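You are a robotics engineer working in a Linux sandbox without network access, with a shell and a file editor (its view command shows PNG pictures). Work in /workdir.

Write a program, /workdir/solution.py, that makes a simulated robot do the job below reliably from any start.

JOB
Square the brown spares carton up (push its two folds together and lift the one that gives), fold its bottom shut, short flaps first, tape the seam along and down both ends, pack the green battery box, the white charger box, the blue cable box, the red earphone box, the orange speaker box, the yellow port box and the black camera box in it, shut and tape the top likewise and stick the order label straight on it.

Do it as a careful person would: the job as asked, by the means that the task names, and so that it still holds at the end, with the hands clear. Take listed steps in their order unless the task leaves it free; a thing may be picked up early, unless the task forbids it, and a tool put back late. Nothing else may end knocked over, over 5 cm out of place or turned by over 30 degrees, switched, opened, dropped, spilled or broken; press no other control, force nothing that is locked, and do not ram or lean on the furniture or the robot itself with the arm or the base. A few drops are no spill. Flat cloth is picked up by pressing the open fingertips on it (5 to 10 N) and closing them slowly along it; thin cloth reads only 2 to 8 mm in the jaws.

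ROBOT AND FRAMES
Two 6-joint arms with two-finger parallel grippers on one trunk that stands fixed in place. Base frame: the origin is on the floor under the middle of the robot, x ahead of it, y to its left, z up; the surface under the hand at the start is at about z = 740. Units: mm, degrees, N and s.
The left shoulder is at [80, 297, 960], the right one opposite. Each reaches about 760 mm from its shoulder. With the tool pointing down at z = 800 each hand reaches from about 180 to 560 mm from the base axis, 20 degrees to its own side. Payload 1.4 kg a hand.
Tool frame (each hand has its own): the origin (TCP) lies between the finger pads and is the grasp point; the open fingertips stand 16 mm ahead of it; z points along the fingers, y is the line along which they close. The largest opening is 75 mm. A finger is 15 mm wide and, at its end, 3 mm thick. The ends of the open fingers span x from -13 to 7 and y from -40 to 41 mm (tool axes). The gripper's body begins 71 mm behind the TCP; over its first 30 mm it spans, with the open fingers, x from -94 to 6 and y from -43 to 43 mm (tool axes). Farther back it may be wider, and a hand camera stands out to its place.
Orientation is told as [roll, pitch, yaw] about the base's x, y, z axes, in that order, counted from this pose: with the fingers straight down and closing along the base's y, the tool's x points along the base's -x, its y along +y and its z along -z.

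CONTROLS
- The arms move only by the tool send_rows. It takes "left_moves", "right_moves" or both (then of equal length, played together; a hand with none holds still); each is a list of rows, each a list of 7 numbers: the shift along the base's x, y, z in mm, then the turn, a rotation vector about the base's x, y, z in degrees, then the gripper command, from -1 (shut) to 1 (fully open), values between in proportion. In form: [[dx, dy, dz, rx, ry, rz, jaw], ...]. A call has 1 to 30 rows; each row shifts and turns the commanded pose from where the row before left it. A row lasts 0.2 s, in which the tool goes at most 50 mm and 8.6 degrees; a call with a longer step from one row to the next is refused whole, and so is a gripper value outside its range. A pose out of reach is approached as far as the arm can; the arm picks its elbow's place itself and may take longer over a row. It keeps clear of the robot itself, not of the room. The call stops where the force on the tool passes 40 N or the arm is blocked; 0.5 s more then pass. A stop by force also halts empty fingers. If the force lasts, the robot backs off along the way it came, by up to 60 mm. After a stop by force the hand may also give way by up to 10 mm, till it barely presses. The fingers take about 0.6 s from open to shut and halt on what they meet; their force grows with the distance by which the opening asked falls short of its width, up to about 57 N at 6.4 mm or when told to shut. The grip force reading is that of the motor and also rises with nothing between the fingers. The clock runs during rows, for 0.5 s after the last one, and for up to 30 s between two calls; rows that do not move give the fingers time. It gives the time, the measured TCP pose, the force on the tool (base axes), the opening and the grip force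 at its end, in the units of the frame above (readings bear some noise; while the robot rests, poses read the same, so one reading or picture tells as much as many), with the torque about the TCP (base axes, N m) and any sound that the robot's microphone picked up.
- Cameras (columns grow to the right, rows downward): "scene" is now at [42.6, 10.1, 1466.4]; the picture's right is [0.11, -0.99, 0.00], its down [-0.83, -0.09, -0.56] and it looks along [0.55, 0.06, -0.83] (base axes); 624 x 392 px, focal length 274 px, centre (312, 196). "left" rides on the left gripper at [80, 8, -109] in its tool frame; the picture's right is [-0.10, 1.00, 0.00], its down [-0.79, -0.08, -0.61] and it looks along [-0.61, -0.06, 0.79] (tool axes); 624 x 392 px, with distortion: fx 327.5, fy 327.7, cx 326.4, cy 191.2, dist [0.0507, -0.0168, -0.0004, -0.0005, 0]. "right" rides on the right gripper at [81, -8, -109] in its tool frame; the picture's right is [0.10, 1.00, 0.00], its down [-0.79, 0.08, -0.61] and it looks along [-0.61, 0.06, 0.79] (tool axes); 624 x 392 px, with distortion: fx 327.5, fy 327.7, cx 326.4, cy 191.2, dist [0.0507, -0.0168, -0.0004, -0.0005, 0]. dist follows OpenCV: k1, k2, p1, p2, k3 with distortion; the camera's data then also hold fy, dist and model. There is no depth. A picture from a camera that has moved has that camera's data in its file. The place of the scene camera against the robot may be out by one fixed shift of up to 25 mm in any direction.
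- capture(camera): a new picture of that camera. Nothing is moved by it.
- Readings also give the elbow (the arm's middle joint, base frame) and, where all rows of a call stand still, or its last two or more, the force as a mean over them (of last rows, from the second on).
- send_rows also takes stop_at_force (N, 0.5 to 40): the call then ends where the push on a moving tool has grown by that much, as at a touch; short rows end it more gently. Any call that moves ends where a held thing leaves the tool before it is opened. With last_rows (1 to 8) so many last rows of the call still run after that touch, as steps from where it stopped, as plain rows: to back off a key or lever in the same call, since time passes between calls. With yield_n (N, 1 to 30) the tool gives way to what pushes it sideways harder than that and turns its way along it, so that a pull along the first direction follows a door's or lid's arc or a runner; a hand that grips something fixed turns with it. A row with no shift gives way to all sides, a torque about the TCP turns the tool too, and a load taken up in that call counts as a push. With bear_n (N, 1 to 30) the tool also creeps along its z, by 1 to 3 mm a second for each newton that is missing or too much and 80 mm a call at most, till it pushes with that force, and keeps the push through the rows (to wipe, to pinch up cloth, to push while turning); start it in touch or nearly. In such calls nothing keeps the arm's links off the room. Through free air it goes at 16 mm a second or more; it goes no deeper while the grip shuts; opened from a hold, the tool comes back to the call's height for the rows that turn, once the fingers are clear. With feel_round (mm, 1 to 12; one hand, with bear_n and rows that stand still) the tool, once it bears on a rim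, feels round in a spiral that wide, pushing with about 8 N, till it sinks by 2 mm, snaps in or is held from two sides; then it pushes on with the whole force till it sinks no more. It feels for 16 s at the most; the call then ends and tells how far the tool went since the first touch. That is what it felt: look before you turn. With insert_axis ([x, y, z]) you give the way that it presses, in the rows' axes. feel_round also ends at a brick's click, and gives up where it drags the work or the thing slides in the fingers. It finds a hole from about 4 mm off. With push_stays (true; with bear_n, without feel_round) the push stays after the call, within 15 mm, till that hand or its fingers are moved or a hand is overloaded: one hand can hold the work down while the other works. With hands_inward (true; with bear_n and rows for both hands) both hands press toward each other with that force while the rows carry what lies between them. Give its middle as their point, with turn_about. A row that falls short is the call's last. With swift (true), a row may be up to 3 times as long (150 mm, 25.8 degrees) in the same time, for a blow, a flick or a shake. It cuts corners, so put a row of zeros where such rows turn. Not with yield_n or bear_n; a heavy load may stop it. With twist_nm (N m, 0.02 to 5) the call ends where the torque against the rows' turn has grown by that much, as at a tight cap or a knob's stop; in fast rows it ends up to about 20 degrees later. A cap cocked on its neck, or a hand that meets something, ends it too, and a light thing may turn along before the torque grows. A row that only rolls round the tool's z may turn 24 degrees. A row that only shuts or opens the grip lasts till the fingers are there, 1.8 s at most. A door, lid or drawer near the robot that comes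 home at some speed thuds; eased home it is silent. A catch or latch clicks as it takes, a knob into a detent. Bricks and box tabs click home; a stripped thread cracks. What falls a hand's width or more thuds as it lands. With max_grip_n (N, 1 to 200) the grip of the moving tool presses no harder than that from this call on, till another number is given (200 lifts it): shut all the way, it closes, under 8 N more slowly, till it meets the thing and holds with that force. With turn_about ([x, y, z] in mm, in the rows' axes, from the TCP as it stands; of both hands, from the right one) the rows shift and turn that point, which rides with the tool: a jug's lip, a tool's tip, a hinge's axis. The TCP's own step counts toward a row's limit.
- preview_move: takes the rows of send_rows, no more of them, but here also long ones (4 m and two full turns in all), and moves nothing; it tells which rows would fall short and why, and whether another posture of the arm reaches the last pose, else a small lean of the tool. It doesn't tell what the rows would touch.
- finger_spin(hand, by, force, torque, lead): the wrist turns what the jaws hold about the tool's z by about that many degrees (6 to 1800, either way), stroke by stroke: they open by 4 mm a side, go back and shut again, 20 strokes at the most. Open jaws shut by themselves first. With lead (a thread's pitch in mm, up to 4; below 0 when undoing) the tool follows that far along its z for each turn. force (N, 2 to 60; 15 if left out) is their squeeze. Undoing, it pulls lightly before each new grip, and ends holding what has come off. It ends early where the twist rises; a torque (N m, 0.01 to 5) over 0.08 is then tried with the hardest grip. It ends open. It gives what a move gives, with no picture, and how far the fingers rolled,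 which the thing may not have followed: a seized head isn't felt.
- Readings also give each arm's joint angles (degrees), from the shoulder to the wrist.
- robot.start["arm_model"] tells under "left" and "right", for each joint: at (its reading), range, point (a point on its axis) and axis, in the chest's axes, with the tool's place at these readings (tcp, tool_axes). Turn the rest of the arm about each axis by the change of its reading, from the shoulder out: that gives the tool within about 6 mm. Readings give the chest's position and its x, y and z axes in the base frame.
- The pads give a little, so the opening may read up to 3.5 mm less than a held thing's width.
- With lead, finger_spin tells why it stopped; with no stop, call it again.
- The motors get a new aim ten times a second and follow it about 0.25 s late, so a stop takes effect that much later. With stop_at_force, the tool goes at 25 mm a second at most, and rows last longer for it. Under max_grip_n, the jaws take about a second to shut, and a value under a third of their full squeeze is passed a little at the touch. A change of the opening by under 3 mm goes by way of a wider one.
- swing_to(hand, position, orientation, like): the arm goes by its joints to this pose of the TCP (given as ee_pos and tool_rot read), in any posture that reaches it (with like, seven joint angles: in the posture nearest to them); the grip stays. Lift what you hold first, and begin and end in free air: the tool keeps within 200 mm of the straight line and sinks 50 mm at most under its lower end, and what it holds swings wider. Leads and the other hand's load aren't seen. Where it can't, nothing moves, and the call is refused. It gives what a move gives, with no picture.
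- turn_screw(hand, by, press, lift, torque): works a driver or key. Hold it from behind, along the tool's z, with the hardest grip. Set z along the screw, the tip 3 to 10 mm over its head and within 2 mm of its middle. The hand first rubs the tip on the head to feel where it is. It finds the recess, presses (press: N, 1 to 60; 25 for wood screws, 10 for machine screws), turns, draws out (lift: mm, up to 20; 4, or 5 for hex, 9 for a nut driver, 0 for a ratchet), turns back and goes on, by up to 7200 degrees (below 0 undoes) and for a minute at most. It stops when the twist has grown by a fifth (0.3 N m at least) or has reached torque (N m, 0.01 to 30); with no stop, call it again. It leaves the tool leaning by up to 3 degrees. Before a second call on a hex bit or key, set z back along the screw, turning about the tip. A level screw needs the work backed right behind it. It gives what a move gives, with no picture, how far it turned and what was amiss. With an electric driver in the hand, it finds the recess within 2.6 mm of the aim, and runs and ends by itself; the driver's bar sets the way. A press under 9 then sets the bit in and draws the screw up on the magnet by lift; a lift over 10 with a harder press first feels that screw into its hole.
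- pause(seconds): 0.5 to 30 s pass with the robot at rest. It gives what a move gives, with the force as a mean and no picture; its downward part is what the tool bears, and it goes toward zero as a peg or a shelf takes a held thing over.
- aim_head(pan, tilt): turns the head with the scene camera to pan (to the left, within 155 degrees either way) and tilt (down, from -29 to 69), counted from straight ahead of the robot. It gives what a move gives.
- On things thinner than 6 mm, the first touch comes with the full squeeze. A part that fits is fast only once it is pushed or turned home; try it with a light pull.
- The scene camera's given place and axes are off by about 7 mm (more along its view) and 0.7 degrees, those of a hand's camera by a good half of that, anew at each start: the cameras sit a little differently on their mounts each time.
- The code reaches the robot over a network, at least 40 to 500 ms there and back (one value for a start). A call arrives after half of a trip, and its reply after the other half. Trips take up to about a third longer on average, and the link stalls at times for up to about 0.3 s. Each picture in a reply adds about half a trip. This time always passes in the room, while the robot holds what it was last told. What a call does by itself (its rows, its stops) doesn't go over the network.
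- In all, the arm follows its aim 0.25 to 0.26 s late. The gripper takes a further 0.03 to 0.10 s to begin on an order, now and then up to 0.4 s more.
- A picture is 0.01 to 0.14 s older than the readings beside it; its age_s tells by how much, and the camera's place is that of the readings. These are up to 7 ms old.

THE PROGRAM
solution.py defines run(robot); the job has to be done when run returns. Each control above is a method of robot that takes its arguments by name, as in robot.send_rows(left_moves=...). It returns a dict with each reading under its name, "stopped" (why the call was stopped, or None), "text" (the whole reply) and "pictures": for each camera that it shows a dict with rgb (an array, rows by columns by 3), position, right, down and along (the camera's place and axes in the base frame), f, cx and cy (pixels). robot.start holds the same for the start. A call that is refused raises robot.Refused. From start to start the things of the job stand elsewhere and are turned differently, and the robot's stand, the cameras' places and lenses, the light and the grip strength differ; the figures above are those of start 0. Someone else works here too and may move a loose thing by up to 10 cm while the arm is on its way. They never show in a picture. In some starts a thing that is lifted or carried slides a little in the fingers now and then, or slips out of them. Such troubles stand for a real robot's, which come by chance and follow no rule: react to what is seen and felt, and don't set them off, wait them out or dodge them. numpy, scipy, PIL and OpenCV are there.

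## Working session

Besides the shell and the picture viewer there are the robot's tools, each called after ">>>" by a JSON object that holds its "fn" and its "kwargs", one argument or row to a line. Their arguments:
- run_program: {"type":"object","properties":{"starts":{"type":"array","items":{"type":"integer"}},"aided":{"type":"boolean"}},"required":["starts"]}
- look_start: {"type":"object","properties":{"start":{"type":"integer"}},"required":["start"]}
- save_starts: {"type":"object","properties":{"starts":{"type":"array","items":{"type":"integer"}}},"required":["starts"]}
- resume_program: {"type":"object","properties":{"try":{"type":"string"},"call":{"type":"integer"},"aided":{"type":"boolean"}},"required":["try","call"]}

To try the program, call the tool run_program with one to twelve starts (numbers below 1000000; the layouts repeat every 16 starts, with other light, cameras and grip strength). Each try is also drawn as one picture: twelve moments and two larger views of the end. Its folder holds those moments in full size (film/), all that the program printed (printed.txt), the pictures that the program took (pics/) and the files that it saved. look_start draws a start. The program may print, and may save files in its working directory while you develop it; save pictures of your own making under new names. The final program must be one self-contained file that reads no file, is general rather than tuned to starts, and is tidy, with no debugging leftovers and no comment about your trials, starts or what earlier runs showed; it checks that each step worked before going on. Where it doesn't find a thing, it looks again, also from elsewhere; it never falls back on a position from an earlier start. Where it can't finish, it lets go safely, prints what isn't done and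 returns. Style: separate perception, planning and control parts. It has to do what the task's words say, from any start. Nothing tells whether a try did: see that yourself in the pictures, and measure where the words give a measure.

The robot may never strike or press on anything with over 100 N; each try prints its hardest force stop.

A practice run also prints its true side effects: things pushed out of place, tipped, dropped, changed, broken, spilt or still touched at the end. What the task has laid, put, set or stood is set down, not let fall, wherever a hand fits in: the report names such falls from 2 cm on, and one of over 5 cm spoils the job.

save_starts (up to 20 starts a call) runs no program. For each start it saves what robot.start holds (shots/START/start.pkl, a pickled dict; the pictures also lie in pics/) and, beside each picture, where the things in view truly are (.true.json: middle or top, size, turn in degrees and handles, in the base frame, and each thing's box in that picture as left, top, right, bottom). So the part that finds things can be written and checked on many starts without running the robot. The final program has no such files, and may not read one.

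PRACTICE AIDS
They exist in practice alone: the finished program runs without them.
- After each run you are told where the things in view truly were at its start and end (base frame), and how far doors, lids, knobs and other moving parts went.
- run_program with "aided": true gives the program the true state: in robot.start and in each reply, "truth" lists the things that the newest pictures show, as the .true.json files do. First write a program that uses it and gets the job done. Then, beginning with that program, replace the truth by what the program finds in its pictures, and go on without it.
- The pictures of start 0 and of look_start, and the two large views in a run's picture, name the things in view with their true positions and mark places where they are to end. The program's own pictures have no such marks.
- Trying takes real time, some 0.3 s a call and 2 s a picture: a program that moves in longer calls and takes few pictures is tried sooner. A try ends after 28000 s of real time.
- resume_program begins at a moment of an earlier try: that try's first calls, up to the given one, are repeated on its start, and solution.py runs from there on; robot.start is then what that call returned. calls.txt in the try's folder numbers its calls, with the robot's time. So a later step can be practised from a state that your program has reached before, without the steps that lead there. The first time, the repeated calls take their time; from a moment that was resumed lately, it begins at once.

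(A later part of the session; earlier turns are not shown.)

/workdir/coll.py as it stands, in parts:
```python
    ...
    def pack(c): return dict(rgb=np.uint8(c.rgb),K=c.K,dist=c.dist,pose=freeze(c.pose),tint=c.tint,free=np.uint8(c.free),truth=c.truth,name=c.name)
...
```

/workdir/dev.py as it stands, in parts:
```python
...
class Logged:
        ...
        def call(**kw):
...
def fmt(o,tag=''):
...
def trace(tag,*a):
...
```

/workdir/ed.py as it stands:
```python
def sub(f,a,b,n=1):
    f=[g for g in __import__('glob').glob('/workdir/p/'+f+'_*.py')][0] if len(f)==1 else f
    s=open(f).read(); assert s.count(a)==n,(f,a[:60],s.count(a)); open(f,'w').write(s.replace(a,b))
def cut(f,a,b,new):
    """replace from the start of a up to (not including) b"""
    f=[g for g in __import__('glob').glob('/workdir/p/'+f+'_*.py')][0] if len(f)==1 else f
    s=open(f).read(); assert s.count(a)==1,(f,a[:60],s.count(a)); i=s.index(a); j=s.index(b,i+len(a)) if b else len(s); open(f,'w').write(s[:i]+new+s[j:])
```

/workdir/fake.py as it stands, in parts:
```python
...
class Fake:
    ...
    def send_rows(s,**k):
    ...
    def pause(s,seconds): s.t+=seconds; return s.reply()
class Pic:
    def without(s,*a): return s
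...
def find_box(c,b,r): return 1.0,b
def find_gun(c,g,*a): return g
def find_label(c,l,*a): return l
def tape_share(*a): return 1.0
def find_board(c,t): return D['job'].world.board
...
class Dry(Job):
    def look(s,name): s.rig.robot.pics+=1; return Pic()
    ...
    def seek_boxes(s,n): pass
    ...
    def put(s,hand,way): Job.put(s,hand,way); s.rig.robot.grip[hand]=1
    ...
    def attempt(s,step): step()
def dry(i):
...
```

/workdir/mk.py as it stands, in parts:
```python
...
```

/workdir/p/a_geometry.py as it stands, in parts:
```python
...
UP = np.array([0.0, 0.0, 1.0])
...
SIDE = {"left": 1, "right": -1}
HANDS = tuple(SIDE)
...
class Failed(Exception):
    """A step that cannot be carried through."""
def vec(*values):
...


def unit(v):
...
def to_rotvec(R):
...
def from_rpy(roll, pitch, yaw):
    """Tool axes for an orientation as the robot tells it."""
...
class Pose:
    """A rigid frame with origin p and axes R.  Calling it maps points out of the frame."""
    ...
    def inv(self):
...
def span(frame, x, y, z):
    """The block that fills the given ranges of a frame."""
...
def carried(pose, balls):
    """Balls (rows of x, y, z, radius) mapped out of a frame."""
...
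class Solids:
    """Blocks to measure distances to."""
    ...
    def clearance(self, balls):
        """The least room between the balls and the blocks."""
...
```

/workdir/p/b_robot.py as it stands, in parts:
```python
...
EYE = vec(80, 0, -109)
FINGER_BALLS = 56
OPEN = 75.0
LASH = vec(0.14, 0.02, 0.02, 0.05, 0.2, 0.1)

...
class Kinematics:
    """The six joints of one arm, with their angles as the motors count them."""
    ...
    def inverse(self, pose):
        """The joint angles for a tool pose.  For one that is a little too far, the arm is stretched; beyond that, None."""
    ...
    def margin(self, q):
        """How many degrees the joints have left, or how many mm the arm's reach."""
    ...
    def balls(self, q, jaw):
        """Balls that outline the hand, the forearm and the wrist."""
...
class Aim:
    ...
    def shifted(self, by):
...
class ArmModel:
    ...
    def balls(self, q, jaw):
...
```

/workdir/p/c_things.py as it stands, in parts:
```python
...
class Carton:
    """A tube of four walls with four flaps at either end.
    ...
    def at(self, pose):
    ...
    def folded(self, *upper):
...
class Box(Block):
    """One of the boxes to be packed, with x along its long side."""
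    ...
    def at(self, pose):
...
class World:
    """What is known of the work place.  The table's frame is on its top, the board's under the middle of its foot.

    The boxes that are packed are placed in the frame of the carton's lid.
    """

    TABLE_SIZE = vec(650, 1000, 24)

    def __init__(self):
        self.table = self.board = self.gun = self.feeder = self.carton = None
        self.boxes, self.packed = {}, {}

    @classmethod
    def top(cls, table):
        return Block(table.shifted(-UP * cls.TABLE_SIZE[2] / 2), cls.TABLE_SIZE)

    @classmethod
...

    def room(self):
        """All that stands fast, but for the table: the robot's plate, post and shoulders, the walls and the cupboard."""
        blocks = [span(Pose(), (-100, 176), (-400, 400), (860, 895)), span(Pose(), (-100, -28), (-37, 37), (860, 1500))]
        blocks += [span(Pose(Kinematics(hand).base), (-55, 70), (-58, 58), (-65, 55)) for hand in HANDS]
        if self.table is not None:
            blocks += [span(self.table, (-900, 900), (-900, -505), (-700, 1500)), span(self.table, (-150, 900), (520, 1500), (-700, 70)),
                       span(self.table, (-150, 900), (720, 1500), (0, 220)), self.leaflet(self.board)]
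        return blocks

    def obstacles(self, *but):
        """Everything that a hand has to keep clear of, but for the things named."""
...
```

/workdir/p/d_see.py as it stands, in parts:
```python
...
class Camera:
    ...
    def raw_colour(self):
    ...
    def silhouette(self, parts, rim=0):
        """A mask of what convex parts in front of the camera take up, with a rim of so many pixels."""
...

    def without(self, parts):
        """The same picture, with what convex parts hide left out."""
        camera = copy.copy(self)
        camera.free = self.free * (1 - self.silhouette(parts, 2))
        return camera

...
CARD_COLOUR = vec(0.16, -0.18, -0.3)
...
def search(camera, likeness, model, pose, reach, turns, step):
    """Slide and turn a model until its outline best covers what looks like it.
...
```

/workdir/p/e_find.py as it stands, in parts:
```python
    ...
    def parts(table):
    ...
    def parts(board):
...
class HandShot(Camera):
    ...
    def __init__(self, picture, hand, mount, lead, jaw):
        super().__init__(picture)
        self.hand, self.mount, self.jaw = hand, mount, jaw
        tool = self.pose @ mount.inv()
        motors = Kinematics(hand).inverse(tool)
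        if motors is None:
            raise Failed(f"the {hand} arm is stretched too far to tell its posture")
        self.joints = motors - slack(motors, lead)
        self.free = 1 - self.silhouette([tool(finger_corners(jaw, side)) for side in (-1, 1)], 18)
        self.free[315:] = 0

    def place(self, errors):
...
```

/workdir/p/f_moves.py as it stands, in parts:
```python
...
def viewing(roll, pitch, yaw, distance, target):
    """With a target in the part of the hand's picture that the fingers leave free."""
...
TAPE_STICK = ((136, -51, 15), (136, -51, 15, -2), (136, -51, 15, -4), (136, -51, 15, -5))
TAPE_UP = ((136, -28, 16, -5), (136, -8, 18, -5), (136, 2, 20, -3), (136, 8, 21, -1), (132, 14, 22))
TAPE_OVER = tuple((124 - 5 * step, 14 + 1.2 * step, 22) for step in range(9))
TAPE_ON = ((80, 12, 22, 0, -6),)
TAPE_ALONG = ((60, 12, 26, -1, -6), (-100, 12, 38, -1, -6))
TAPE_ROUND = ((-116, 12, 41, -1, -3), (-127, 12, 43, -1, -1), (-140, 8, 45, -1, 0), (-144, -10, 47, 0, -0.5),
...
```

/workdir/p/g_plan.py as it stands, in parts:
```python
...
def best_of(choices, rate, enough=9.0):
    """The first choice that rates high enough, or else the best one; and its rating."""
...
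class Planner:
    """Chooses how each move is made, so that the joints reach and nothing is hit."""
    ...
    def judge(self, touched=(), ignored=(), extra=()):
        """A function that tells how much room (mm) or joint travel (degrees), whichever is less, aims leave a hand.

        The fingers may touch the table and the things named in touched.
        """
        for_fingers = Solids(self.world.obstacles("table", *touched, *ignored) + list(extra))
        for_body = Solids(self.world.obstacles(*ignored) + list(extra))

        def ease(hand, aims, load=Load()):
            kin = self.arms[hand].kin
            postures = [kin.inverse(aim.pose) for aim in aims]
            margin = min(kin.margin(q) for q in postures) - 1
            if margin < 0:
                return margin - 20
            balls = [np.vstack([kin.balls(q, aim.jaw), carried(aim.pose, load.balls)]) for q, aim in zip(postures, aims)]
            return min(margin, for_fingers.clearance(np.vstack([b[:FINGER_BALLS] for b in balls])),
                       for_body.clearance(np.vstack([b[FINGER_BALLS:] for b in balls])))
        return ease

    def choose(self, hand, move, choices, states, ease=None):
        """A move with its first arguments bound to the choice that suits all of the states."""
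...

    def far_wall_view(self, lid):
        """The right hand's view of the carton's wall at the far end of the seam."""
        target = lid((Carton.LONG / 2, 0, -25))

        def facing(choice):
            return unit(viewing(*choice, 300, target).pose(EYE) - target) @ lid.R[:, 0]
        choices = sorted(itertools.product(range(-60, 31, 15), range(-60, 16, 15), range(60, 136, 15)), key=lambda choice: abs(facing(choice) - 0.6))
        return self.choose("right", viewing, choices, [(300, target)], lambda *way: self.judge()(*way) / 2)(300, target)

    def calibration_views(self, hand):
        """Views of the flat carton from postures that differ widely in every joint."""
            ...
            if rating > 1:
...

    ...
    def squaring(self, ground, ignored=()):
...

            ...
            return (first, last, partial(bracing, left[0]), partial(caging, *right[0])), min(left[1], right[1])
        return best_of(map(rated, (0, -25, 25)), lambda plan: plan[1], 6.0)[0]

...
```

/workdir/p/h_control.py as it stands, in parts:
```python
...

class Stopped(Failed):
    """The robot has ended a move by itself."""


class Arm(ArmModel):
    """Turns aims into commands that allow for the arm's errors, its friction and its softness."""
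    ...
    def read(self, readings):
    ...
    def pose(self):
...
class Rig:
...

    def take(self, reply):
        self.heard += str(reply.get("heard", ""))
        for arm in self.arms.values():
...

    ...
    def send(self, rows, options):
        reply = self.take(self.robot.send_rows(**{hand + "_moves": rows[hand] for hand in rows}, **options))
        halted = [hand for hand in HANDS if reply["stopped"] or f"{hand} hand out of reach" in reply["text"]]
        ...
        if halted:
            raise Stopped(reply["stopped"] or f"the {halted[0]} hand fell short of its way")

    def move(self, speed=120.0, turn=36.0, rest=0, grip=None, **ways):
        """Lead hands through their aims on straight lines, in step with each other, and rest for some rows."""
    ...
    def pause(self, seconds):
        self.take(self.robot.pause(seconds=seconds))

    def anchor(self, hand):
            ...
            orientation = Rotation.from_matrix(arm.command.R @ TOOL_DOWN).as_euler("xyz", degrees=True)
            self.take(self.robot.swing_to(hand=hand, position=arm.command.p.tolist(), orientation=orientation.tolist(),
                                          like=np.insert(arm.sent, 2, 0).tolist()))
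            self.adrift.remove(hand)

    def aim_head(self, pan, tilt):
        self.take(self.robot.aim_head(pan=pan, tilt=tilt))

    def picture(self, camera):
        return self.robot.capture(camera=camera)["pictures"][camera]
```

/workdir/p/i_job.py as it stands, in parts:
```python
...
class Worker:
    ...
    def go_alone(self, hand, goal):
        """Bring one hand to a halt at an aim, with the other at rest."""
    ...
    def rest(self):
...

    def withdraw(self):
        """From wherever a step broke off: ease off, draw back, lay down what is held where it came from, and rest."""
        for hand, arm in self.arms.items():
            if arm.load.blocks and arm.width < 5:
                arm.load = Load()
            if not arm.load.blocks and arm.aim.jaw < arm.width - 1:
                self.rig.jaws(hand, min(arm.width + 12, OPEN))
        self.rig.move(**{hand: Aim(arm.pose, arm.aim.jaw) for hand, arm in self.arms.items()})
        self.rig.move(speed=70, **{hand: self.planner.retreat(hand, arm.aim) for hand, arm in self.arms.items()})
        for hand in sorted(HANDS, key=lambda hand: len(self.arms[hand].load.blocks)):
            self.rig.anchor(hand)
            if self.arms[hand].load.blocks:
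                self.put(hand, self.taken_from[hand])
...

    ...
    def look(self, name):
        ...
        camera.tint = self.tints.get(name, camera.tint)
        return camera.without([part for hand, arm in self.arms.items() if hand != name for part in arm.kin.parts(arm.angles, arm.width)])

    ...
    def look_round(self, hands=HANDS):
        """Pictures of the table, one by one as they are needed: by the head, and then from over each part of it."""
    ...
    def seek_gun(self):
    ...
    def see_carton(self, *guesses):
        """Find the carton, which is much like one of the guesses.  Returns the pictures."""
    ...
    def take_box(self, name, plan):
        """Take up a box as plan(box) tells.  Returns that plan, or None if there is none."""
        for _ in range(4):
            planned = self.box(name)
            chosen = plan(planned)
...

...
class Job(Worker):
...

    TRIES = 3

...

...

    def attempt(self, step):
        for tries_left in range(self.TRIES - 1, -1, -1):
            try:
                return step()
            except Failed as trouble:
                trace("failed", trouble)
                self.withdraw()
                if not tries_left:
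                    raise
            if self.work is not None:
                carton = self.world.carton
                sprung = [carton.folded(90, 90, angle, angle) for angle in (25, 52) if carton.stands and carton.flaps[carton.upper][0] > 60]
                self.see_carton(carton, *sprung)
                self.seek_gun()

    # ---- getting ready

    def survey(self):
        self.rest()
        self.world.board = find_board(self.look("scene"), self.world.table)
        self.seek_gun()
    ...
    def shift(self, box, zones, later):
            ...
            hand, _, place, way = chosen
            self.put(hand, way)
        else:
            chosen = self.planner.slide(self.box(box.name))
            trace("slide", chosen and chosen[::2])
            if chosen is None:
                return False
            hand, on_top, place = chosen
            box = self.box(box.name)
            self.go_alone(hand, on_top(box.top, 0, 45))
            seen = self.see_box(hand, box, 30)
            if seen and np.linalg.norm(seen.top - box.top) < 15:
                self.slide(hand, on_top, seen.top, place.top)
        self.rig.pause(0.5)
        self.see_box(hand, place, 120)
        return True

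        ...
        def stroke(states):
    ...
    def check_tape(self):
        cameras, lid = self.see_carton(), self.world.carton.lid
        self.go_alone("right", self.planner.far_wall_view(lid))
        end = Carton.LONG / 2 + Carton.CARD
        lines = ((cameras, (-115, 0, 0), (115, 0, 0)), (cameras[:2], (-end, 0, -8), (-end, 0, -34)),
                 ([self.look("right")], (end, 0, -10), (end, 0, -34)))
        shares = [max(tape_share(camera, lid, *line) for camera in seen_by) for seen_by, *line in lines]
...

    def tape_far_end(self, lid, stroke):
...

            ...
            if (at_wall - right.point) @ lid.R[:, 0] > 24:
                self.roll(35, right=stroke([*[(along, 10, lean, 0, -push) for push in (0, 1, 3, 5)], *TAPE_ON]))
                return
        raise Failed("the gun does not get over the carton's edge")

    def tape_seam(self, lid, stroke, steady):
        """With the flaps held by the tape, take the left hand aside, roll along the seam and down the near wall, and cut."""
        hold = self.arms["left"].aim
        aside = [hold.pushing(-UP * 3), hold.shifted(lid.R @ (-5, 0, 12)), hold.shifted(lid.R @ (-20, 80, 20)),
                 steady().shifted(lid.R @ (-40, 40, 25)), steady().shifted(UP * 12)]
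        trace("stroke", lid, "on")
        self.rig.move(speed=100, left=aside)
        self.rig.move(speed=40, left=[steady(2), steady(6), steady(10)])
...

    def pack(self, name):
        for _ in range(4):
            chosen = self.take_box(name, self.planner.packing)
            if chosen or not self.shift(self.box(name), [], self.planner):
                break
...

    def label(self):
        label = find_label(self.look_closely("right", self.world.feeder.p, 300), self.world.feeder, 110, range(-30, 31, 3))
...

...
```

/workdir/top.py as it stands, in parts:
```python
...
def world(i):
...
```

```bash
cd /workdir && export OMP_NUM_THREADS=1; cat > e1.py <<'E'
from ed import *
# masks
sub('d','''    def without(self, parts):
        """The same picture, with what convex parts hide left out."""
        camera = copy.copy(self)
        camera.free = self.free * (1 - self.silhouette(parts, 2))''','''    def without(self, parts, rim=2):
        """The same picture, with what convex parts hide left out."""
        camera = copy.copy(self)
        camera.free = self.free * (1 - self.silhouette(parts, rim))''')
sub('i',"for part in arm.kin.parts(arm.angles, arm.width)])","for part in arm.kin.parts(arm.angles, arm.width)], 7)")
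# tape
sub('f',"TAPE_UP = ((136, -28, 16, -5), (136, -8, 18, -5), (136, 2, 20, -3), (136, 8, 21, -1), (132, 14, 22))",
"TAPE_UP = ((136, -28, 16, -5.5), (136, -3, 18, -5.5), (136, 5, 20, -3), (136, 10, 21, -1), (132, 15, 22))")
sub('f',"TAPE_ON = ((80, 12, 22, 0, -6),)","TAPE_ON = ((80, 12, 22, 0, -6),)\nTAPE_BACK = ((114, 12, 22, 0, -6), (114, 12, 22, 0, -7))")
sub('i','''                self.roll(35, right=stroke([*[(along, 10, lean, 0, -push) for push in (0, 1, 3, 5)], *TAPE_ON]))
                return
        raise Failed("the gun does not get over the carton's edge")
''','''                break
        else:
            raise Failed("the gun does not get over the carton's edge")
        for landing in ([(along, 10, lean, 0, -push) for push in (0, 1, 3, 6, 7)], TAPE_BACK):
            if "rip" in self.roll(35, right=stroke([*landing, *TAPE_ON])):
                return
            trace("stroke", lid, "dry")
        raise Failed("the tape has not taken on the flaps")
''')
# recovery
cut('i','''    def withdraw(self):''','''        for hand, arm in self.arms.items():
            if arm.load''','''    def withdraw(self):
        """Come to rest from wherever a step broke off."""
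        for _ in range(3):
            try:
                return self.draw_back()
            except Failed as trouble:
                print(f"While drawing back, {trouble}.")
        raise Failed("the hands cannot be drawn back")

    def draw_back(self):
        """Ease off, get clear, lay down what is held where it came from, and rest."""
''')
cut('i','''    def attempt(self, step):''','''    # ---- getting ready''','''    def attempt(self, step):
        for done in range(self.TRIES):
            try:
                if done and self.work is not None:
                    self.take_stock()
                return step()
            except Failed as trouble:
                trace("failed", trouble)
                self.withdraw()
                if done + 1 == self.TRIES:
                    raise

    def take_stock(self):
        """See where the carton and the gun have got to.  Long flaps that are not taped spring up."""
        carton = self.world.carton
        sprung = [carton.folded(90, 90, angle, angle) for angle in (25, 52) if carton.stands and carton.flaps[carton.upper][0] > 60]
        self.see_carton(carton, *sprung)
        self.seek_gun()

''')
sub('i','TRIES = 3','TRIES = 4')
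sub('h','''    def take(self, reply):
        self.heard''','''    def call(self, control, **arguments):
        try:
            return getattr(self.robot, control)(**arguments)
        except self.robot.Refused as refusal:
            raise Failed(f"the robot has refused a call: {refusal}") from None

    def take(self, reply):
        self.heard''')
sub('h','self.robot.send_rows(**{','self.call("send_rows", **{')
sub('h','self.robot.pause(seconds=seconds)','self.call("pause", seconds=seconds)')
sub('h','''self.robot.swing_to(hand=hand, position=arm.command.p.tolist(), orientation=orientation.tolist(),
                                          like''','''self.call("swing_to", hand=hand, position=arm.command.p.tolist(), orientation=orientation.tolist(),
                                like''')
sub('h','self.robot.aim_head(pan=pan, tilt=tilt)','self.call("aim_head", pan=pan, tilt=tilt)')
sub('h','self.robot.capture(camera=camera)','self.call("capture", camera=camera)')
sub('h','''class Stopped(Failed):
    """The robot has ended a move by itself."""


''','')
sub('h','raise Stopped(','raise Failed(')
# squaring
sub('g',"map(rated, (0, -25, 25))","map(rated, (0, -12, 25))")
# views and pack check
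cut('g','''    def far_wall_view''','''    def calibration_views''','''    def view_from(self, hand, target, direction, angle):
        """A sideways hand's view of a target, from about an angle off a direction."""
        def off(choice):
            return abs(math.degrees(math.acos(unit(viewing(*choice, 300, target).pose(EYE) - target) @ direction)) - angle)
        side = SIDE[hand]
        choices = [(side * roll, pitch, -side * yaw) for roll in range(-30, 61, 15) for pitch in range(-60, 31, 15) for yaw in range(60, 136, 15)]
        return partial(self.choose(hand, viewing, sorted(choices, key=off), [(340, target)], lambda *way: self.judge()(*way) / 2), 340)(target)

''')
sub('g','''        return partial(self.choose(hand, viewing, sorted(choices, key=off), [(340, target)], lambda *way: self.judge()(*way) / 2), 340)(target)''',
'''        return self.choose(hand, viewing, sorted(choices, key=off), [(target,)], lambda *way: self.judge()(*way) / 2)(target)''')
sub('g','def view_from(self, hand, target, direction, angle):','def view_from(self, hand, target, distance, direction, angle):')
sub('g','viewing(*choice, 300, target).pose(EYE)','viewing(*choice, target).pose(EYE)')
sub('g','''[(side * roll, pitch, -side * yaw) for roll in range(-30, 61, 15) for pitch in range(-60, 31, 15) for yaw in range(60, 136, 15)]''',
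'''[(side * roll, pitch, -side * yaw, distance)
                   for roll in range(-30, 61, 15) for pitch in range(-60, 31, 15) for yaw in range(60, 136, 15)]''')
sub('i','''        self.go_alone("right", self.planner.far_wall_view(lid))
        end = Carton.LONG / 2 + Carton.CARD
''','''        end = Carton.LONG / 2 + Carton.CARD
        self.go_alone("right", self.planner.view_from("right", lid((end, 0, -25)), 300, lid.R[:, 0], 53))
''')
cut('i','''    def pack(self, name):''','''        for _ in range(4):
            chosen = self.take_box(name, self.planner.packing)''','''    def pack(self, name):
        if name not in self.world.boxes and self.see_packed("left", name):
            return
''')
cut('i','''        self.put(hand, way)
        self.rig.pause(0.5)
        score, box''','''    def label(self):''','''        self.put(hand, way)
        if not self.see_packed(hand, name, place):
            raise Failed(f"the {name} box is not in the carton")

    def see_packed(self, hand, name, place=None):
        """Look into the carton for a box, which may have been put in a place there.  Returns whether it is in."""
        lid = self.world.carton.lid
        self.go_alone(hand, self.planner.view_from(hand, lid.p, 270, UP, 0))
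        box = find_packed(self.look(hand), lid, place or Box(name, lid.shifted(-UP * 80)))
        if box:
            box = place if place and np.linalg.norm(place.pose.p - box.pose.p) < 12 else box
            self.world.packed[name] = box.at(lid.inv() @ box.pose)
        return box is not None

''')
sub('e','''def tape_share(''','''def find_packed(camera, lid, box):
    """A box that lies anywhere on its level in the open carton, whose walls tint the light; or None."""
    inside = span(lid, (-Carton.LONG / 2, Carton.LONG / 2), (-Carton.WIDE / 2, Carton.WIDE / 2), (-Carton.HIGH, -40))
    camera.free *= camera.silhouette([inside.corners])
    camera.tint = np.median(camera.raw_colour[camera.free > 0], axis=0) - CARD_COLOUR
    score, box = find_box(camera, box, 200)
    trace("packed", (score, box), lid.inv()(box.pose.p))
    return box if score > 0.4 else None


def tape_share(''')
E
PYTHONPATH=. python3 e1.py; cat fake.py | head -60
```

```text
# dry run with a kinematic fake robot and perfect perception: fake.py layouts [grep pattern]
import sys,io,re,contextlib
exec(open('/workdir/plib.py').read())
FIRST=0;LAST=99;SNAP={};SKIP=();LIMIT=1e5
exec(open('/workdir/dev.py').read())
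LAY=pickle.load(open('/workdir/layouts.pkl','rb'))
class Fake:
    Refused=RuntimeError
    def __init__(s,i): s.start=shot(i); s.t=0; s.job=None; s.grip={h:0 for h in HANDS}; s.w={h:75 for h in HANDS}; s.pics=0
    def reply(s):
        r=dict(stopped=None,text='',heard='rip'); D['n']+=1; D['time']=s.t
        for h,a in s.job.arms.items():
            q=a.wanted+slack(a.wanted,a.lead); P=a.nominal.forward(q)
            r.update({h+'_joint angles':np.insert(q,2,0),h+'_ee_pos':P.p,h+'_tool_rot':Rotation.from_matrix(P.R@TOOL_DOWN).as_euler('xyz',degrees=True),h+'_gripper_width':max(s.w[h],s.grip[h])})
        return r
    def send_rows(s,**k):
        for h in HANDS:
            if h+'_moves' in k: n=len(k[h+'_moves']); s.w[h]=(k[h+'_moves'][-1][6]+1)*37.5
        s.t+=n*.2+.8; return s.reply()
    def pause(s,seconds): s.t+=seconds; return s.reply()
class Pic:
    def without(s,*a): return s
def find_carton(c,g,r): return g[0]
def find_box(c,b,r): return 1.0,b
def find_gun(c,g,*a): return g
def find_label(c,l,*a): return l
def tape_share(*a): return 1.0
def find_board(c,t): return D['job'].world.board
_play=Rig.play
def play(self,tracks,**o):
    worst=(99,);lim=(99,)
    for k in range(0,len(list(tracks.values())[0]),2):
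        B={}
        for h,a in self.arms.items():
            aim=tracks[h][k] if h in tracks else a.aim; q=a.kin.inverse(aim.pose)
            if q is None: return _play(self,tracks,**o)
            q=q+a.give(q,aim); B[h]=a.kin.balls(q,aim.jaw)
            if h in tracks: lim=min(lim,(a.kin.margin(q),h,fmt(q)),(Solids(World().room()).clearance(B[h])-5,h,'body'))
        worst=min(worst,(between(*B.values()),k))
    if worst[0]<12: say('WARN arms %.0f'%worst[0])
    if lim[0]<0: say('WARN limit %.0f %s %s'%lim)
    _play(self,tracks,**o)
Rig.play=play
class Dry(Job):
    def look(s,name): s.rig.robot.pics+=1; return Pic()
    def calibrate(s):
        L=s.L; T=L['T']; W=s.world; c=T['carton']; s.rest()
        R=np.random.default_rng(s.seed); k=float(s.seed>=16); g=np.r_[R.normal(size=2)*7*k,0]
        n=lambda P,d,a:P.shifted(g).moved(*R.normal(size=3)*(d,d,a)*k)
        for a in s.arms.values(): a.correct(Errors(R.normal(size=15)*Errors.SPREAD*.85*k))
        W.carton=Carton.lying(n(level(*c['centre'][:2],740,c['yaw']+90),1,.3),2.2); W.table=n(level(*L['table']),3,.3); W.board=n(level(*L['board']),5,1)
        for h in HANDS:
            V=s.planner.calibration_views(h); trace('views',len(V))
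            for v in V: s.go_alone(h,v)
        W.gun=n(level(*W.table.p+(-125,-270,29)-g,4),4,2); l=T['order label']; W.feeder=n(level(*l['centre'],l['yaw']+90),3,1)
        W.boxes={m.split()[0]:Box(m.split()[0],n(level(*t['centre'],t['yaw']+90),3,2)) for m,t in T.items() if m.split()[0] in Box.SIZES and m.endswith('box')}
    seek_gun=seek_label=lambda s:s.rest()
    def seek_boxes(s,n): pass
    def take(s,hand,way,width,*a): s.rig.robot.grip[hand]=width; Job.take(s,hand,way,width,*a)
    def put(s,hand,way): Job.put(s,hand,way); s.rig.robot.grip[hand]=1
```

```bash
cd /workdir && export OMP_NUM_THREADS=1; cat > e1.py <<'E'
from ed import *
cut('i','''        lid = self.world.carton.lid
        self.go_alone(hand, self.planner.view_from(hand, lid.p''','''        if box:''','''        lid = self.world.carton.lid
        expected = place or Box(name, lid.shifted(-UP * 80))
        self.go_alone(hand, self.planner.view_from(hand, expected.pose.p, 370, unit(lid.p + UP * 250 - expected.pose.p), 0))
        box = find_packed(self.look(hand), lid, expected)
''')
sub('fake.py','def find_gun(','def find_packed(c,l,b): return b\ndef find_gun(')
sub('fake.py','    def seek_boxes(s,n): pass','    def seek_boxes(s,n): list(s.look_round())')
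sub('fake.py',"(Solids(World().room()).clearance(B[h])-5,h,'body')","(Solids(World().room()).clearance(B[h]),h,'body')")
E
PYTHONPATH=. python3 e1.py; tail -22 fake.py | cut -c1-220; (timeout 500 python3 fake.py 0:8 'WARN|failed|Stopped|squaring|Error|slid' > /tmp/a.txt 2>&1 & timeout 500 python3 fake.py 8:16 'WARN|failed|Stopped|squaring|Error|slid' > /tmp/b.txt 2>&1; wait); cat /tmp/a.txt /tmp/b.txt | cut -c1-110 | sed -E 's/slid .*/slid/' | tr '\n' ';' | cut -c1-5000
```

```text
    def take(s,hand,way,width,*a): s.rig.robot.grip[hand]=width; Job.take(s,hand,way,width,*a)
    def put(s,hand,way): Job.put(s,hand,way); s.rig.robot.grip[hand]=1
    def slide(s,h,m,a,b):
        Job.slide(s,h,m,a,b)
        if abs(a[2]-752)<.1: s.world.carton=s.world.carton.at(s.world.carton.pose.shifted(b-a))
    def attempt(s,step): step()
def dry(i):
    r=Fake(i%16); r.grip['left']=1; j=r.job=Dry(r); j.L=LAY[i%16]; j.seed=i; D['n']=0; t=time.process_time(); o=io.StringIO()
    with contextlib.redirect_stdout(o):
        try: j.run()
        except Exception: print('CRASH',traceback.format_exc().replace('\n','\nCRASH'))
    return o.getvalue()+'END %d: %ds %d calls %d pics cpu %d\n'%(i,r.t,D['n'],r.pics,time.process_time()-t)
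if __name__=='__main__':
    from multiprocessing import Pool
    I=range(16) if sys.argv[1]=='all' else range(*map(int,sys.argv[1].split(':'))) if ':' in sys.argv[1] else [int(i) for i in sys.argv[1].split(',')]
    for i,o in zip(I,Pool(2).imap(dry,I)):
        open('/tmp/dry%d.txt'%i,'w').write(o); step=''
        out=[]
        for l in o.split('\n'):
            if '== ' in l: step=l.split('== ')[1].split()[0]; continue
            if re.search('CRASH|Stopped|'+(sys.argv[2] if len(sys.argv)>2 else 'CRASH'),l): out.append(step+':'+re.sub(r'^#\d+ \d+s ','',l.split('Not done')[0]).replace('(?)','')[:200])
        if out: print('%d(%d)'%(i,i%16),' | '.join(out))
0(0) 3:squaring (-10) (-20 24) [0,0,0] 18 | 5:WARN arms 7 | 5:WARN arms 9 | 17:WARN arms 10 | 17:WARN arms 10;1(1) 3:choose left sliding ([-1,0,0,0,1,0,0,0,-1]) 32 | 3:slid;2(2) 3:squaring (-25) (-20 24) [0,0,0] 27 | 5:WARN arms 7 | 5:WARN arms 9 | 10:slide (left gre565,88) | 10:sli;3(3) 3:choose left sliding ([-1,0,0,0,1,0,0,0,-1]) 30 | 3:slid;4(4) 3:squaring (-25) (-20 24) [25,0,0] 12 | 4:Stopped, as the right hand has no room for its move. ;5(5) 3:squaring (-10) (-32 24) [0,0,0] 12 | 5:WARN arms 7 | 5:WARN arms 9 | 17:WARN arms 10 | 17:WARN arms 10;6(6) 3:squaring (-10) (-42 18) [-12,0,0] 7 | 5:WARN arms 7 | 5:WARN arms 9 | 17:WARN arms 10 | 17:WARN arms 10;7(7) 2:slide None | 2:slide (right yel410,-413) | 2:slid;8(8) 3:squaring (-10) (-42 18) [0,0,0] 7 | 5:WARN arms 7 | 5:WARN arms 9 | 17:WARN arms 10 | 17:WARN arms 10;9(9) 3:choose left sliding ([-1,0,0,0,1,0,0,0,-1]) 44 | 3:slid;10(10) 3:squaring (-10) (-42 18) [0,0,0] 6 | 5:WARN arms 7 | 5:WARN arms 9 | 17:WARN arms 10 | 17:WARN arms 10;11(11) 3:choose left sliding ([-1,0,0,0,1,0,0,0,-1]) 44 | 3:slid;12(12) 3:choose left sliding ([-1,0,0,0,1,0,0,0,-1]) 42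 | 3:slid;13(13) 3:squaring (-10) (-20 18) [0,0,0] 9 | 5:WARN arms 7 | 5:WARN arms 9 | 17:WARN arms 10 | 17:WARN arms 10;14(14) 3:squaring (-10) (-42 18) [-12,0,0] 4 | 5:WARN arms 7 | 5:WARN arms 9 | 17:WARN arms 10 | 17:WARN arms ;15(15) 3:choose left sliding ([-1,0,0,0,1,0,0,0,-1]) 42 | 3:slid;
```

```bash
cd /workdir && export OMP_NUM_THREADS=1; timeout 550 python3 fake.py 0:32 'WARN limit|WARN arms [0-6]$|WARN arms -|failed|squaring' | sed -E 's/3:squaring //' | cut -c1-170; grep -A6 '== 4' /tmp/dry4.txt | cut -c1-150
```

```text
0(0) (-10) (-20 24) [0,0,0] 18
1(1) (-10) (-20 24) [0,0,0] 10
2(2) (-25) (-20 24) [0,0,0] 27
3(3) (-10) (-20 18) [0,0,0] 12
4(4) (-25) (-20 24) [25,0,0] 12 | 4:Stopped, as the right hand has no room for its move. 
5(5) (-10) (-32 24) [0,0,0] 12
6(6) (-10) (-42 18) [-12,0,0] 7
7(7) (-25) (-20 24) [0,0,0] 26 | 5:WARN arms 6 | 21:WARN arms 4 | 21:WARN arms 4 | 21:WARN arms 4
8(8) (-10) (-42 18) [0,0,0] 7
9(9) (-10) (-20 24) [0,0,0] 14
10(10) (-10) (-42 18) [0,0,0] 6
11(11) (-10) (-20 24) [0,0,0] 12
12(12) (-10) (-20 24) [0,0,0] 10
13(13) (-10) (-20 18) [0,0,0] 9
14(14) (-10) (-42 18) [-12,0,0] 4
15(15) (-10) (-20 18) [0,0,0] 12
16(0) (-10) (-20 24) [0,0,0] 14
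17(1) (-10) (-20 24) [0,0,0] 10
18(2) (-10) (-20 24) [0,0,0] 15
19(3) (-10) (-20 24) [0,0,0] 11
20(4) (-25) (-20 24) [25,0,0] 12 | 4:Stopped, as the right hand has no room for its move. 
21(5) (-10) (-32 24) [0,0,0] 15
22(6) (-10) (-32 18) [-12,0,0] 10
23(7) (-25) (-20 24) [0,0,0] 16 | 21:WARN arms 4 | 21:WARN arms 4 | 21:WARN arms 4
24(8) (-10) (-42 18) [0,0,0] 8
25(9) (-10) (-20 24) [0,0,0] 8
26(10) (-10) (-42 24) [-12,0,0] 11
27(11) (-10) (-20 18) [0,0,0] 12 | 12:WARN limit -16 right body
28(12) (-10) (-20 24) [0,0,0] 11
29(13) (-10) (-20 24) [0,0,0] 10
30(14) (-10) (-42 18) [0,0,0] 9
31(15) (-10) (-20 18) [0,0,0] 7
#57 197s == 4 stand the carton bottom up (real 9 cpu 9)
#57 197s choose left pinching ((0 (-28 0 0) -0.04) 24 -70 10) 10
#57 197s choose right pinching ((0 (-28 0 0) -0.04) 30 -50 15) -8
Stopped, as the right hand has no room for its move. Not done: stand the carton bottom up; fold the short flaps of the bottom; turn the bottom's seam 
END 4: 197s 57 calls 18 pics cpu 1
```

```bash
cd /workdir && export OMP_NUM_THREADS=1; cat > why.py <<'E'
# why.py SEED : nearest obstacle for failing choose
import sys
sys.argv=sys.argv[:2]
exec(open('fake.py').read().split("if __name__")[0])
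_c=Planner.choose
def choose(self,hand,move,choices,states,ease=None):
    try: return _c(self,hand,move,choices,states,ease)
    except Failed:
        e=ease or self.judge(ignored=['carton']); ch,r=best_of(choices,lambda c:e(hand,[move(*c,*s) for s in states])); k=self.arms[hand].kin
        for s in states:
            a=move(*ch,*s); q=k.inverse(a.pose); B=k.balls(q,a.jaw); O=self.world.obstacles('carton','table')
            d=[(Solids([o]).clearance(B),i) for i,o in enumerate(O)]; c,i=min(d); j=np.argmin([Solids([O[i]]).clearance(b[None]) for b in B])
            print('WHY',fmt(a.pose.p),fmt(q),'margin %d clear %d'%(k.margin(q),c),fmt(O[i].pose.p),fmt(O[i].size),j,fmt(B[j]))
        raise
Planner.choose=choose
print('\n'.join(l for l in dry(int(sys.argv[1])).split('\n') if 'WHY' in l))
E
timeout 200 python3 why.py 4; grep -B7 -A2 'WARN limit' /tmp/dry27.txt | cut -c1-150
```

```text
WHY [321,-163,842] [30,-9,169,-36,101,31] margin 5 clear -8 [68,-300,955] [125,116,120] 96 [162,-242,1010,40]
WHY [334,-131,840] [36,-1,163,-37,106,34] margin 11 clear 1 [38,0,878] [276,800,35] 62 [192,-139,845,20]
WHY [351,-140,902] [21,-9,140,8,82,31] margin 35 clear 50 [38,0,878] [276,800,35] 62 [219,-164,951,20]
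WHY [372,-147,940] [12,7,112,40,66,24] margin 47 clear 127 [68,-300,955] [125,116,120] 62 [267,-188,1027,20]
WHY [398,-152,955] [8,30,79,72,59,16] margin 15 clear 151 [68,-300,955] [125,116,120] 90 [212,-278,1188,40]
WHY [421,-154,938] [8,45,61,85,58,9] margin 3 clear 148 [68,-300,955] [125,116,120] 90 [264,-271,1147,40]
WHY [426,-154,917] [8,47,63,81,58,9] margin 6 clear 148 [68,-300,955] [125,116,120] 90 [270,-270,1141,40]
WHY [427,-189,917] [4,47,62,84,59,4] margin 4 clear 149 [68,-300,955] [125,116,120] 90 [273,-287,1140,40]
#152 501s took L(miss[0,0,0] F[-0.  0.  0.] w40.0) 40
#156 512s put L(miss[0,0,0] F[ 0. -0.  0.] w40.0)
#158 517s choose left viewing (15 0 -135 370) 13
#159 520s == 12 pack the yellow box (real 57 cpu 56)
#159 520s shifting yel297,-262(?)
#159 520s slide (right yel274,-280(?))
#161 529s box (1.00 yel297,-262(?))
#162 532s WARN limit -16 right body
#163 534s slid R(miss[3,1,1] F[-2.2 -1.1 -3.7] w1.0)
#165 536s box (1.00 yel274,-280(?))
```

```bash
cd /workdir && cat > x1.py <<'E'
import re
def after(job):
    arm=job.arms['left']; out=[]
    for y,pitch,jaw,yaws in ((247,0,68,(0,45,70,90,110,-70,-110)),(100,0,68,(0,-90,70)),(247,0,20,(90,110)),(140,-50,0,(0,)),(247,-30,60,(0,60))):
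        for yaw in yaws:
            line=[]
            for z in (750,770,790,810,830,860):
                P=Pose((380,y,z),from_rpy(0,pitch,yaw)); j=jaw/37.5-1
                rows=[[*map(float,P.p-arm.command.p),*map(float,to_rotvec(P.R@arm.command.R.T)),j]]+[[-8.0,0,0,0,0,0,j]]*29
                t=job.rig.robot._r.preview_move(left_moves=rows)['text']; m=re.search(r'row (\d+): ([^;]*); short by ([\d.]+)',t)
                if not out: out.append(t[:400])
                if not m: line.append('-'); continue
                x=380-8*(int(m[1])-1)+float(m[3]); q=arm.nominal.inverse(Pose((x,y,z),P.R)); B=arm.nominal.balls(q,jaw)
                S=Solids([span(Pose(), (-100, 162), (-400, 400), (860, 895))]); d=[S.clearance(b[None]) for b in B]
                line.append('%d%s:%d@%d'%(x,'' if 'body' in m[2] else '*',min(d),np.argmin(d)))
            out.append('%s '%((y,pitch,jaw,yaw),)+' '.join(line))
    open('probe.txt','w').write('\n'.join(out))
E
python3 mk.py last=-1 extra=x1.py limit=500
```

```text
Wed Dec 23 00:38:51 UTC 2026
```

>>> {"fn": "run_program", "kwargs": {
  "starts": [8],
  "aided": true
}}

```text
start 8: the program ran to its end; ended at 17 s after 90 calls; force stops 0; side effects: none; picture: runs/050_start8/film.png
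truly, at the start (base frame, mm): brown spares carton middle [387.0, 98.0, 742.0], turned -89.0 degrees; green battery box middle [584.0, 106.0, 749.0], turned -150.0 degrees; brown spares carton inside top [342.0, 97.0, 828.0], turned -89.0 degrees; white charger box middle [265.0, 300.0, 757.0], turned -74.0 degrees; blue cable box middle [436.0, 268.0, 752.0], turned -98.0 degrees; red earphone box middle [364.0, 380.0, 754.0], turned -163.0 degrees; orange speaker box middle [585.0, 222.0, 753.0], turned 178.0 degrees; yellow port box middle [310.0, -267.0, 750.0], turned -60.0 degrees; black camera box middle [575.0, 364.0, 751.0], turned 25.0 degrees; order label middle [651.0, -319.0, 815.0], turned -134.0 degrees; brown spares carton back bottom flap middle [295.0, -73.0, 752.0], turned to 0.0 degrees (shut 90.0, open 0.0); brown spares carton front bottom flap middle [293.0, 96.0, 742.0], turned to 0.0 degrees (shut 90.0, open 0.0); brown spares carton back wall middle [389.0, -72.0, 752.0], turned to 178.0 degrees (shut 90.0, open 0.0); brown spares carton left bottom flap middle [296.0, 132.0, 749.0], turned to 0.0 degrees (shut 90.0, open 0.0); brown spares carton left wall middle [386.0, 133.0, 749.0], turned to 2.0 degrees (shut 90.0, open 0.0); brown spares carton back top flap middle [482.0, -71.0, 752.0], turned to 0.0 degrees (shut 90.0, open 0.0)
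truly, at the end (base frame, mm): brown spares carton middle [387.0, 98.0, 742.0], turned -89.0 degrees; green battery box middle [584.0, 106.0, 749.0], turned -150.0 degrees; brown spares carton inside top [342.0, 97.0, 828.0], turned -89.0 degrees; white charger box middle [265.0, 300.0, 757.0], turned -74.0 degrees; blue cable box middle [436.0, 268.0, 752.0], turned -98.0 degrees; red earphone box middle [364.0, 380.0, 754.0], turned -163.0 degrees; orange speaker box middle [585.0, 222.0, 753.0], turned 178.0 degrees; yellow port box middle [310.0, -267.0, 750.0], turned -60.0 degrees; black camera box middle [575.0, 364.0, 751.0], turned 25.0 degrees; order label middle [651.0, -319.0, 815.0], turned -134.0 degrees; brown spares carton back bottom flap middle [295.0, -73.0, 752.0], turned to 0.0 degrees (shut 90.0, open 0.0); brown spares carton front bottom flap middle [293.0, 96.0, 742.0], turned to 0.0 degrees (shut 90.0, open 0.0); brown spares carton back wall middle [389.0, -72.0, 752.0], turned to 178.0 degrees (shut 90.0, open 0.0); brown spares carton left bottom flap middle [296.0, 132.0, 749.0], turned to 0.0 degrees (shut 90.0, open 0.0); brown spares carton left wall middle [386.0, 133.0, 749.0], turned to 2.0 degrees (shut 90.0, open 0.0); brown spares carton back top flap middle [482.0, -71.0, 752.0], turned to 0.0 degrees (shut 90.0, open 0.0)
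truly, parts that move: brown spares carton back bottom flap turns from 90 (shut) to 0 (open) degrees: 0 at the start, 0 to 0 on the way, 0 at the end; brown spares carton front bottom flap turns from 90 (shut) to 0 (open) degrees: 0 at the start, 0 to 0 on the way, 0 at the end; brown spares carton back wall turns from 90 (shut) to 0 (open) degrees: 178 at the start, 178 to 178 on the way, 178 at the end; brown spares carton left bottom flap turns from 90 (shut) to 0 (open) degrees: 0 at the start, 0 to 0 on the way, 0 at the end; brown spares carton left wall turns from 90 (shut) to 0 (open) degrees: 2 at the start, 2 to 2 on the way, 2 at the end; brown spares carton back top flap turns from 90 (shut) to 0 (open) degrees: 0 at the start, 0 to 0 on the way, 0 at the end
#0 0s end real 34 cpu 0
```

```bash
cd /workdir && cat runs/049_start8/probe.txt
```

```text
cat: runs/049_start8/probe.txt: No such file or directory
```

```bash
cd /workdir && ls runs | tail -3; cat runs/050_start8/probe.txt
```

```text
047_start33
048_start29
050_start8
left hand would fall short: row 18, 19, 20, 21, 22, 23, 24, 25, 26, 27, 28, 29, 30 (row 18: the arm would meet the robot's body; short by 10.0 mm and 0.0 degrees; no clear posture reaches the last pose from here; it does with the tool turned by [0.0, 30.0, 0.0] degrees about the base axes)
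(247, 0, 68, 0) 254:-7@62 198:-30@61 189:-14@60 212:8@60 218:28@60 212:43@33
(247, 0, 68, 45) 239:0@62 212:-26@62 212:-7@62 211:2@35 205:-3@35 199:-3@33
(247, 0, 68, 70) 225:15@62 225:15@62 225:5@85 223:3@35 215:-4@35 206:-4@32
(247, 0, 68, 90) 228:33@78 228:21@85 228:6@85 224:3@35 216:-5@35 207:-4@32
(247, 0, 68, 110) 255:32@78 255:21@78 255:19@78 247:11@78 228:0@43 210:-6@40
(247, 0, 68, -70) 226:16@62 226:16@62 226:6@73 223:3@7 215:-4@7 206:-4@4
(247, 0, 68, -110) 255:32@66 255:21@66 255:19@66 247:11@66 228:0@15 210:-6@12
(100, 0, 68, 0) 255:-7@62 331*:69@62 330*:68@62 297*:44@62 348*:98@62 360*:124@62
(100, 0, 68, -90) 451*:194@91 465*:195@90 473*:196@90 470*:201@90 465*:207@90 457*:215@90
(100, 0, 68, 70) 225:15@62 225:15@62 225:5@85 223:3@35 215:-4@35 206:-4@32
(247, 0, 20, 90) 228:33@78 228:23@78 228:21@78 224:18@78 216:14@78 207:14@34
(247, 0, 20, 110) 255:32@78 255:21@78 255:19@78 247:11@78 228:5@78 210:10@42
(140, -50, 0, 0) 295:3@58 322:32@58 324:38@62 324:20@62 324:5@62 172:-34@62
(247, -30, 60, 0) 314:33@62 314:16@62 314:4@62 296:-14@62 249:-22@62 256:7@62
(247, -30, 60, 60) 258:37@62 258:22@62 258:12@62 236:-10@62 223:-22@62 204:-10@33
```

```bash
cd /workdir && export OMP_NUM_THREADS=1; cat > e1.py <<'E'
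from ed import *
cut('c','''    def room(self):''','''        if self.table is not None:''','''    def room(self):
        """All that stands fast, but for the table: the robot's plate, post and shoulders, the walls and the cupboard."""
        blocks = [self.PLATE, span(Pose(), (-100, -28), (-37, 37), (860, 1500))]
        blocks += [span(Pose(Kinematics(hand).base), (-50, 48), (-50, 50), (-85, 55)) for hand in HANDS]
''')
sub('c','''    TABLE_SIZE = vec(650, 1000, 24)
''','''    TABLE_SIZE = vec(650, 1000, 24)
    PLATE = span(Pose(), (-100, 166), (-400, 400), (775, 876))
''')
sub('b','''LASH = vec(''','''GUARD = np.array([(x, y, -80, 22) for x in (-88, 0) for y in (-43, 43)], float)  # kept clear of its body by the robot itself
LASH = vec(''')
sub('g','''        for_body = Solids(self.world.obstacles(*ignored) + list(extra))
''','''        for_body, for_guard = Solids(self.world.obstacles(*ignored) + list(extra)), Solids([World.PLATE])
''')
sub('g','''                       for_body.clearance(np.vstack([b[FINGER_BALLS:] for b in balls])))''','''                       for_body.clearance(np.vstack([b[FINGER_BALLS:] for b in balls])),
                       for_guard.clearance(np.vstack([carried(aim.pose, GUARD) for aim in aims])) - 3)''')
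E
PYTHONPATH=. python3 e1.py; timeout 570 python3 fake.py 0:32 'WARN limit|WARN arms [0-3]$|WARN arms -|failed|shifting|slide ' | sed -E 's/shifting //g' | cut -c1-200
```

```text
0(0) 2:yel396,-295 | 11:blu664,361 | 14:whi670,267 | 15:bla667,99
1(1) 2:gre421,178 | 11:blu521,216 | 13:red330,151 | 14:whi668,93 | 15:bla624,223 | 16:ora680,304
2(2) 2:yel375,-242 | 10:gre677,-11 | 10:slide (left gre565,88) | 11:blu658,340 | 15:bla571,376
3(3) 2:whi424,133 | 2:ora559,123 | 10:gre665,106 | 10:slide (left gre591,187) | 10:gre591,187 | 11:blu422,255
4(4) 2:yel325,-331 | 2:gre414,179 | 4:Stopped, as the right hand has no room for its move. 
5(5) 2:yel297,-343 | 2:gre399,232 | 2:blu578,71
6(6) 11:blu575,249 | 12:yel265,-277
7(7) 2:whi379,130 | 2:slide None | 2:yel480,-414 | 2:slide (right yel410,-413) | 2:yel410,-413 | 11:blu722,-102 | 11:slide (right blu632,-196) | 11:blu632,-196 | 14:whi379,130 | 15:bla743,35 | 15:slid
8(8) 2:yel310,-267 | 2:blu436,268 | 2:gre584,106 | 16:ora585,222
9(9) 2:whi382,141 | 2:gre501,157 | 2:blu596,129 | 12:yel400,-434 | 16:ora646,226
10(10) 2:yel334,-258 | 11:blu637,126 | 14:whi635,372 | 15:bla650,221
11(11) 2:yel291,-266 | 2:blu513,240
12(12) 2:whi581,145 | 11:blu591,327 | 12:yel288,-342 | 16:ora272,159
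13(13) 2:yel393,-358 | 2:whi418,159 | 10:gre647,178 | 11:blu641,-160
14(14) 2:yel309,-320 | 2:blu591,34 | 16:ora591,138
15(15) 2:whi363,198
16(0) 2:yel390,-284 | 11:blu654,362 | 14:whi665,273 | 15:bla661,103
17(1) 2:gre425,182 | 11:blu526,218 | 13:red340,150 | 14:whi673,98 | 15:bla631,224 | 16:ora687,308
18(2) 2:yel370,-253 | 10:gre669,-20 | 10:slide (left gre562,83) | 11:blu650,341
19(3) 2:whi422,132 | 2:ora554,131 | 10:gre667,117 | 10:slide (left gre559,92) | 10:gre559,92 | 11:blu419,261
20(4) 2:yel325,-322 | 2:gre414,182 | 4:Stopped, as the right hand has no room for its move. 
21(5) 2:yel297,-334 | 2:gre401,242 | 2:blu576,85
22(6) 11:blu567,235 | 12:yel256,-286
23(7) 2:whi381,132 | 2:yel483,-415 | 11:blu722,-105 | 11:slide (right blu619,-215) | 11:blu619,-215 | 14:whi380,157 | 15:bla749,43 | 15:slide (left bla628,131) | 15:bla628,131 | 16:ora683,192
24(8) 2:yel322,-264 | 2:blu438,262 | 2:gre585,110 | 16:ora592,221
25(9) 2:whi389,143 | 2:blu601,126 | 10:gre505,158 | 12:yel397,-436 | 16:ora649,224
26(10) 2:yel323,-276 | 11:blu622,101 | 14:whi621,353 | 15:bla638,197
27(11) 2:blu523,246 | 12:yel297,-262
28(12) 2:whi566,143 | 11:blu577,324 | 12:yel280,-338 | 16:ora262,158
29(13) 2:yel393,-360 | 2:whi413,159 | 10:gre640,177
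30(14) 2:gre392,250 | 11:blu603,40 | 12:yel321,-317 | 16:ora597,140
31(15) 2:whi358,200
```

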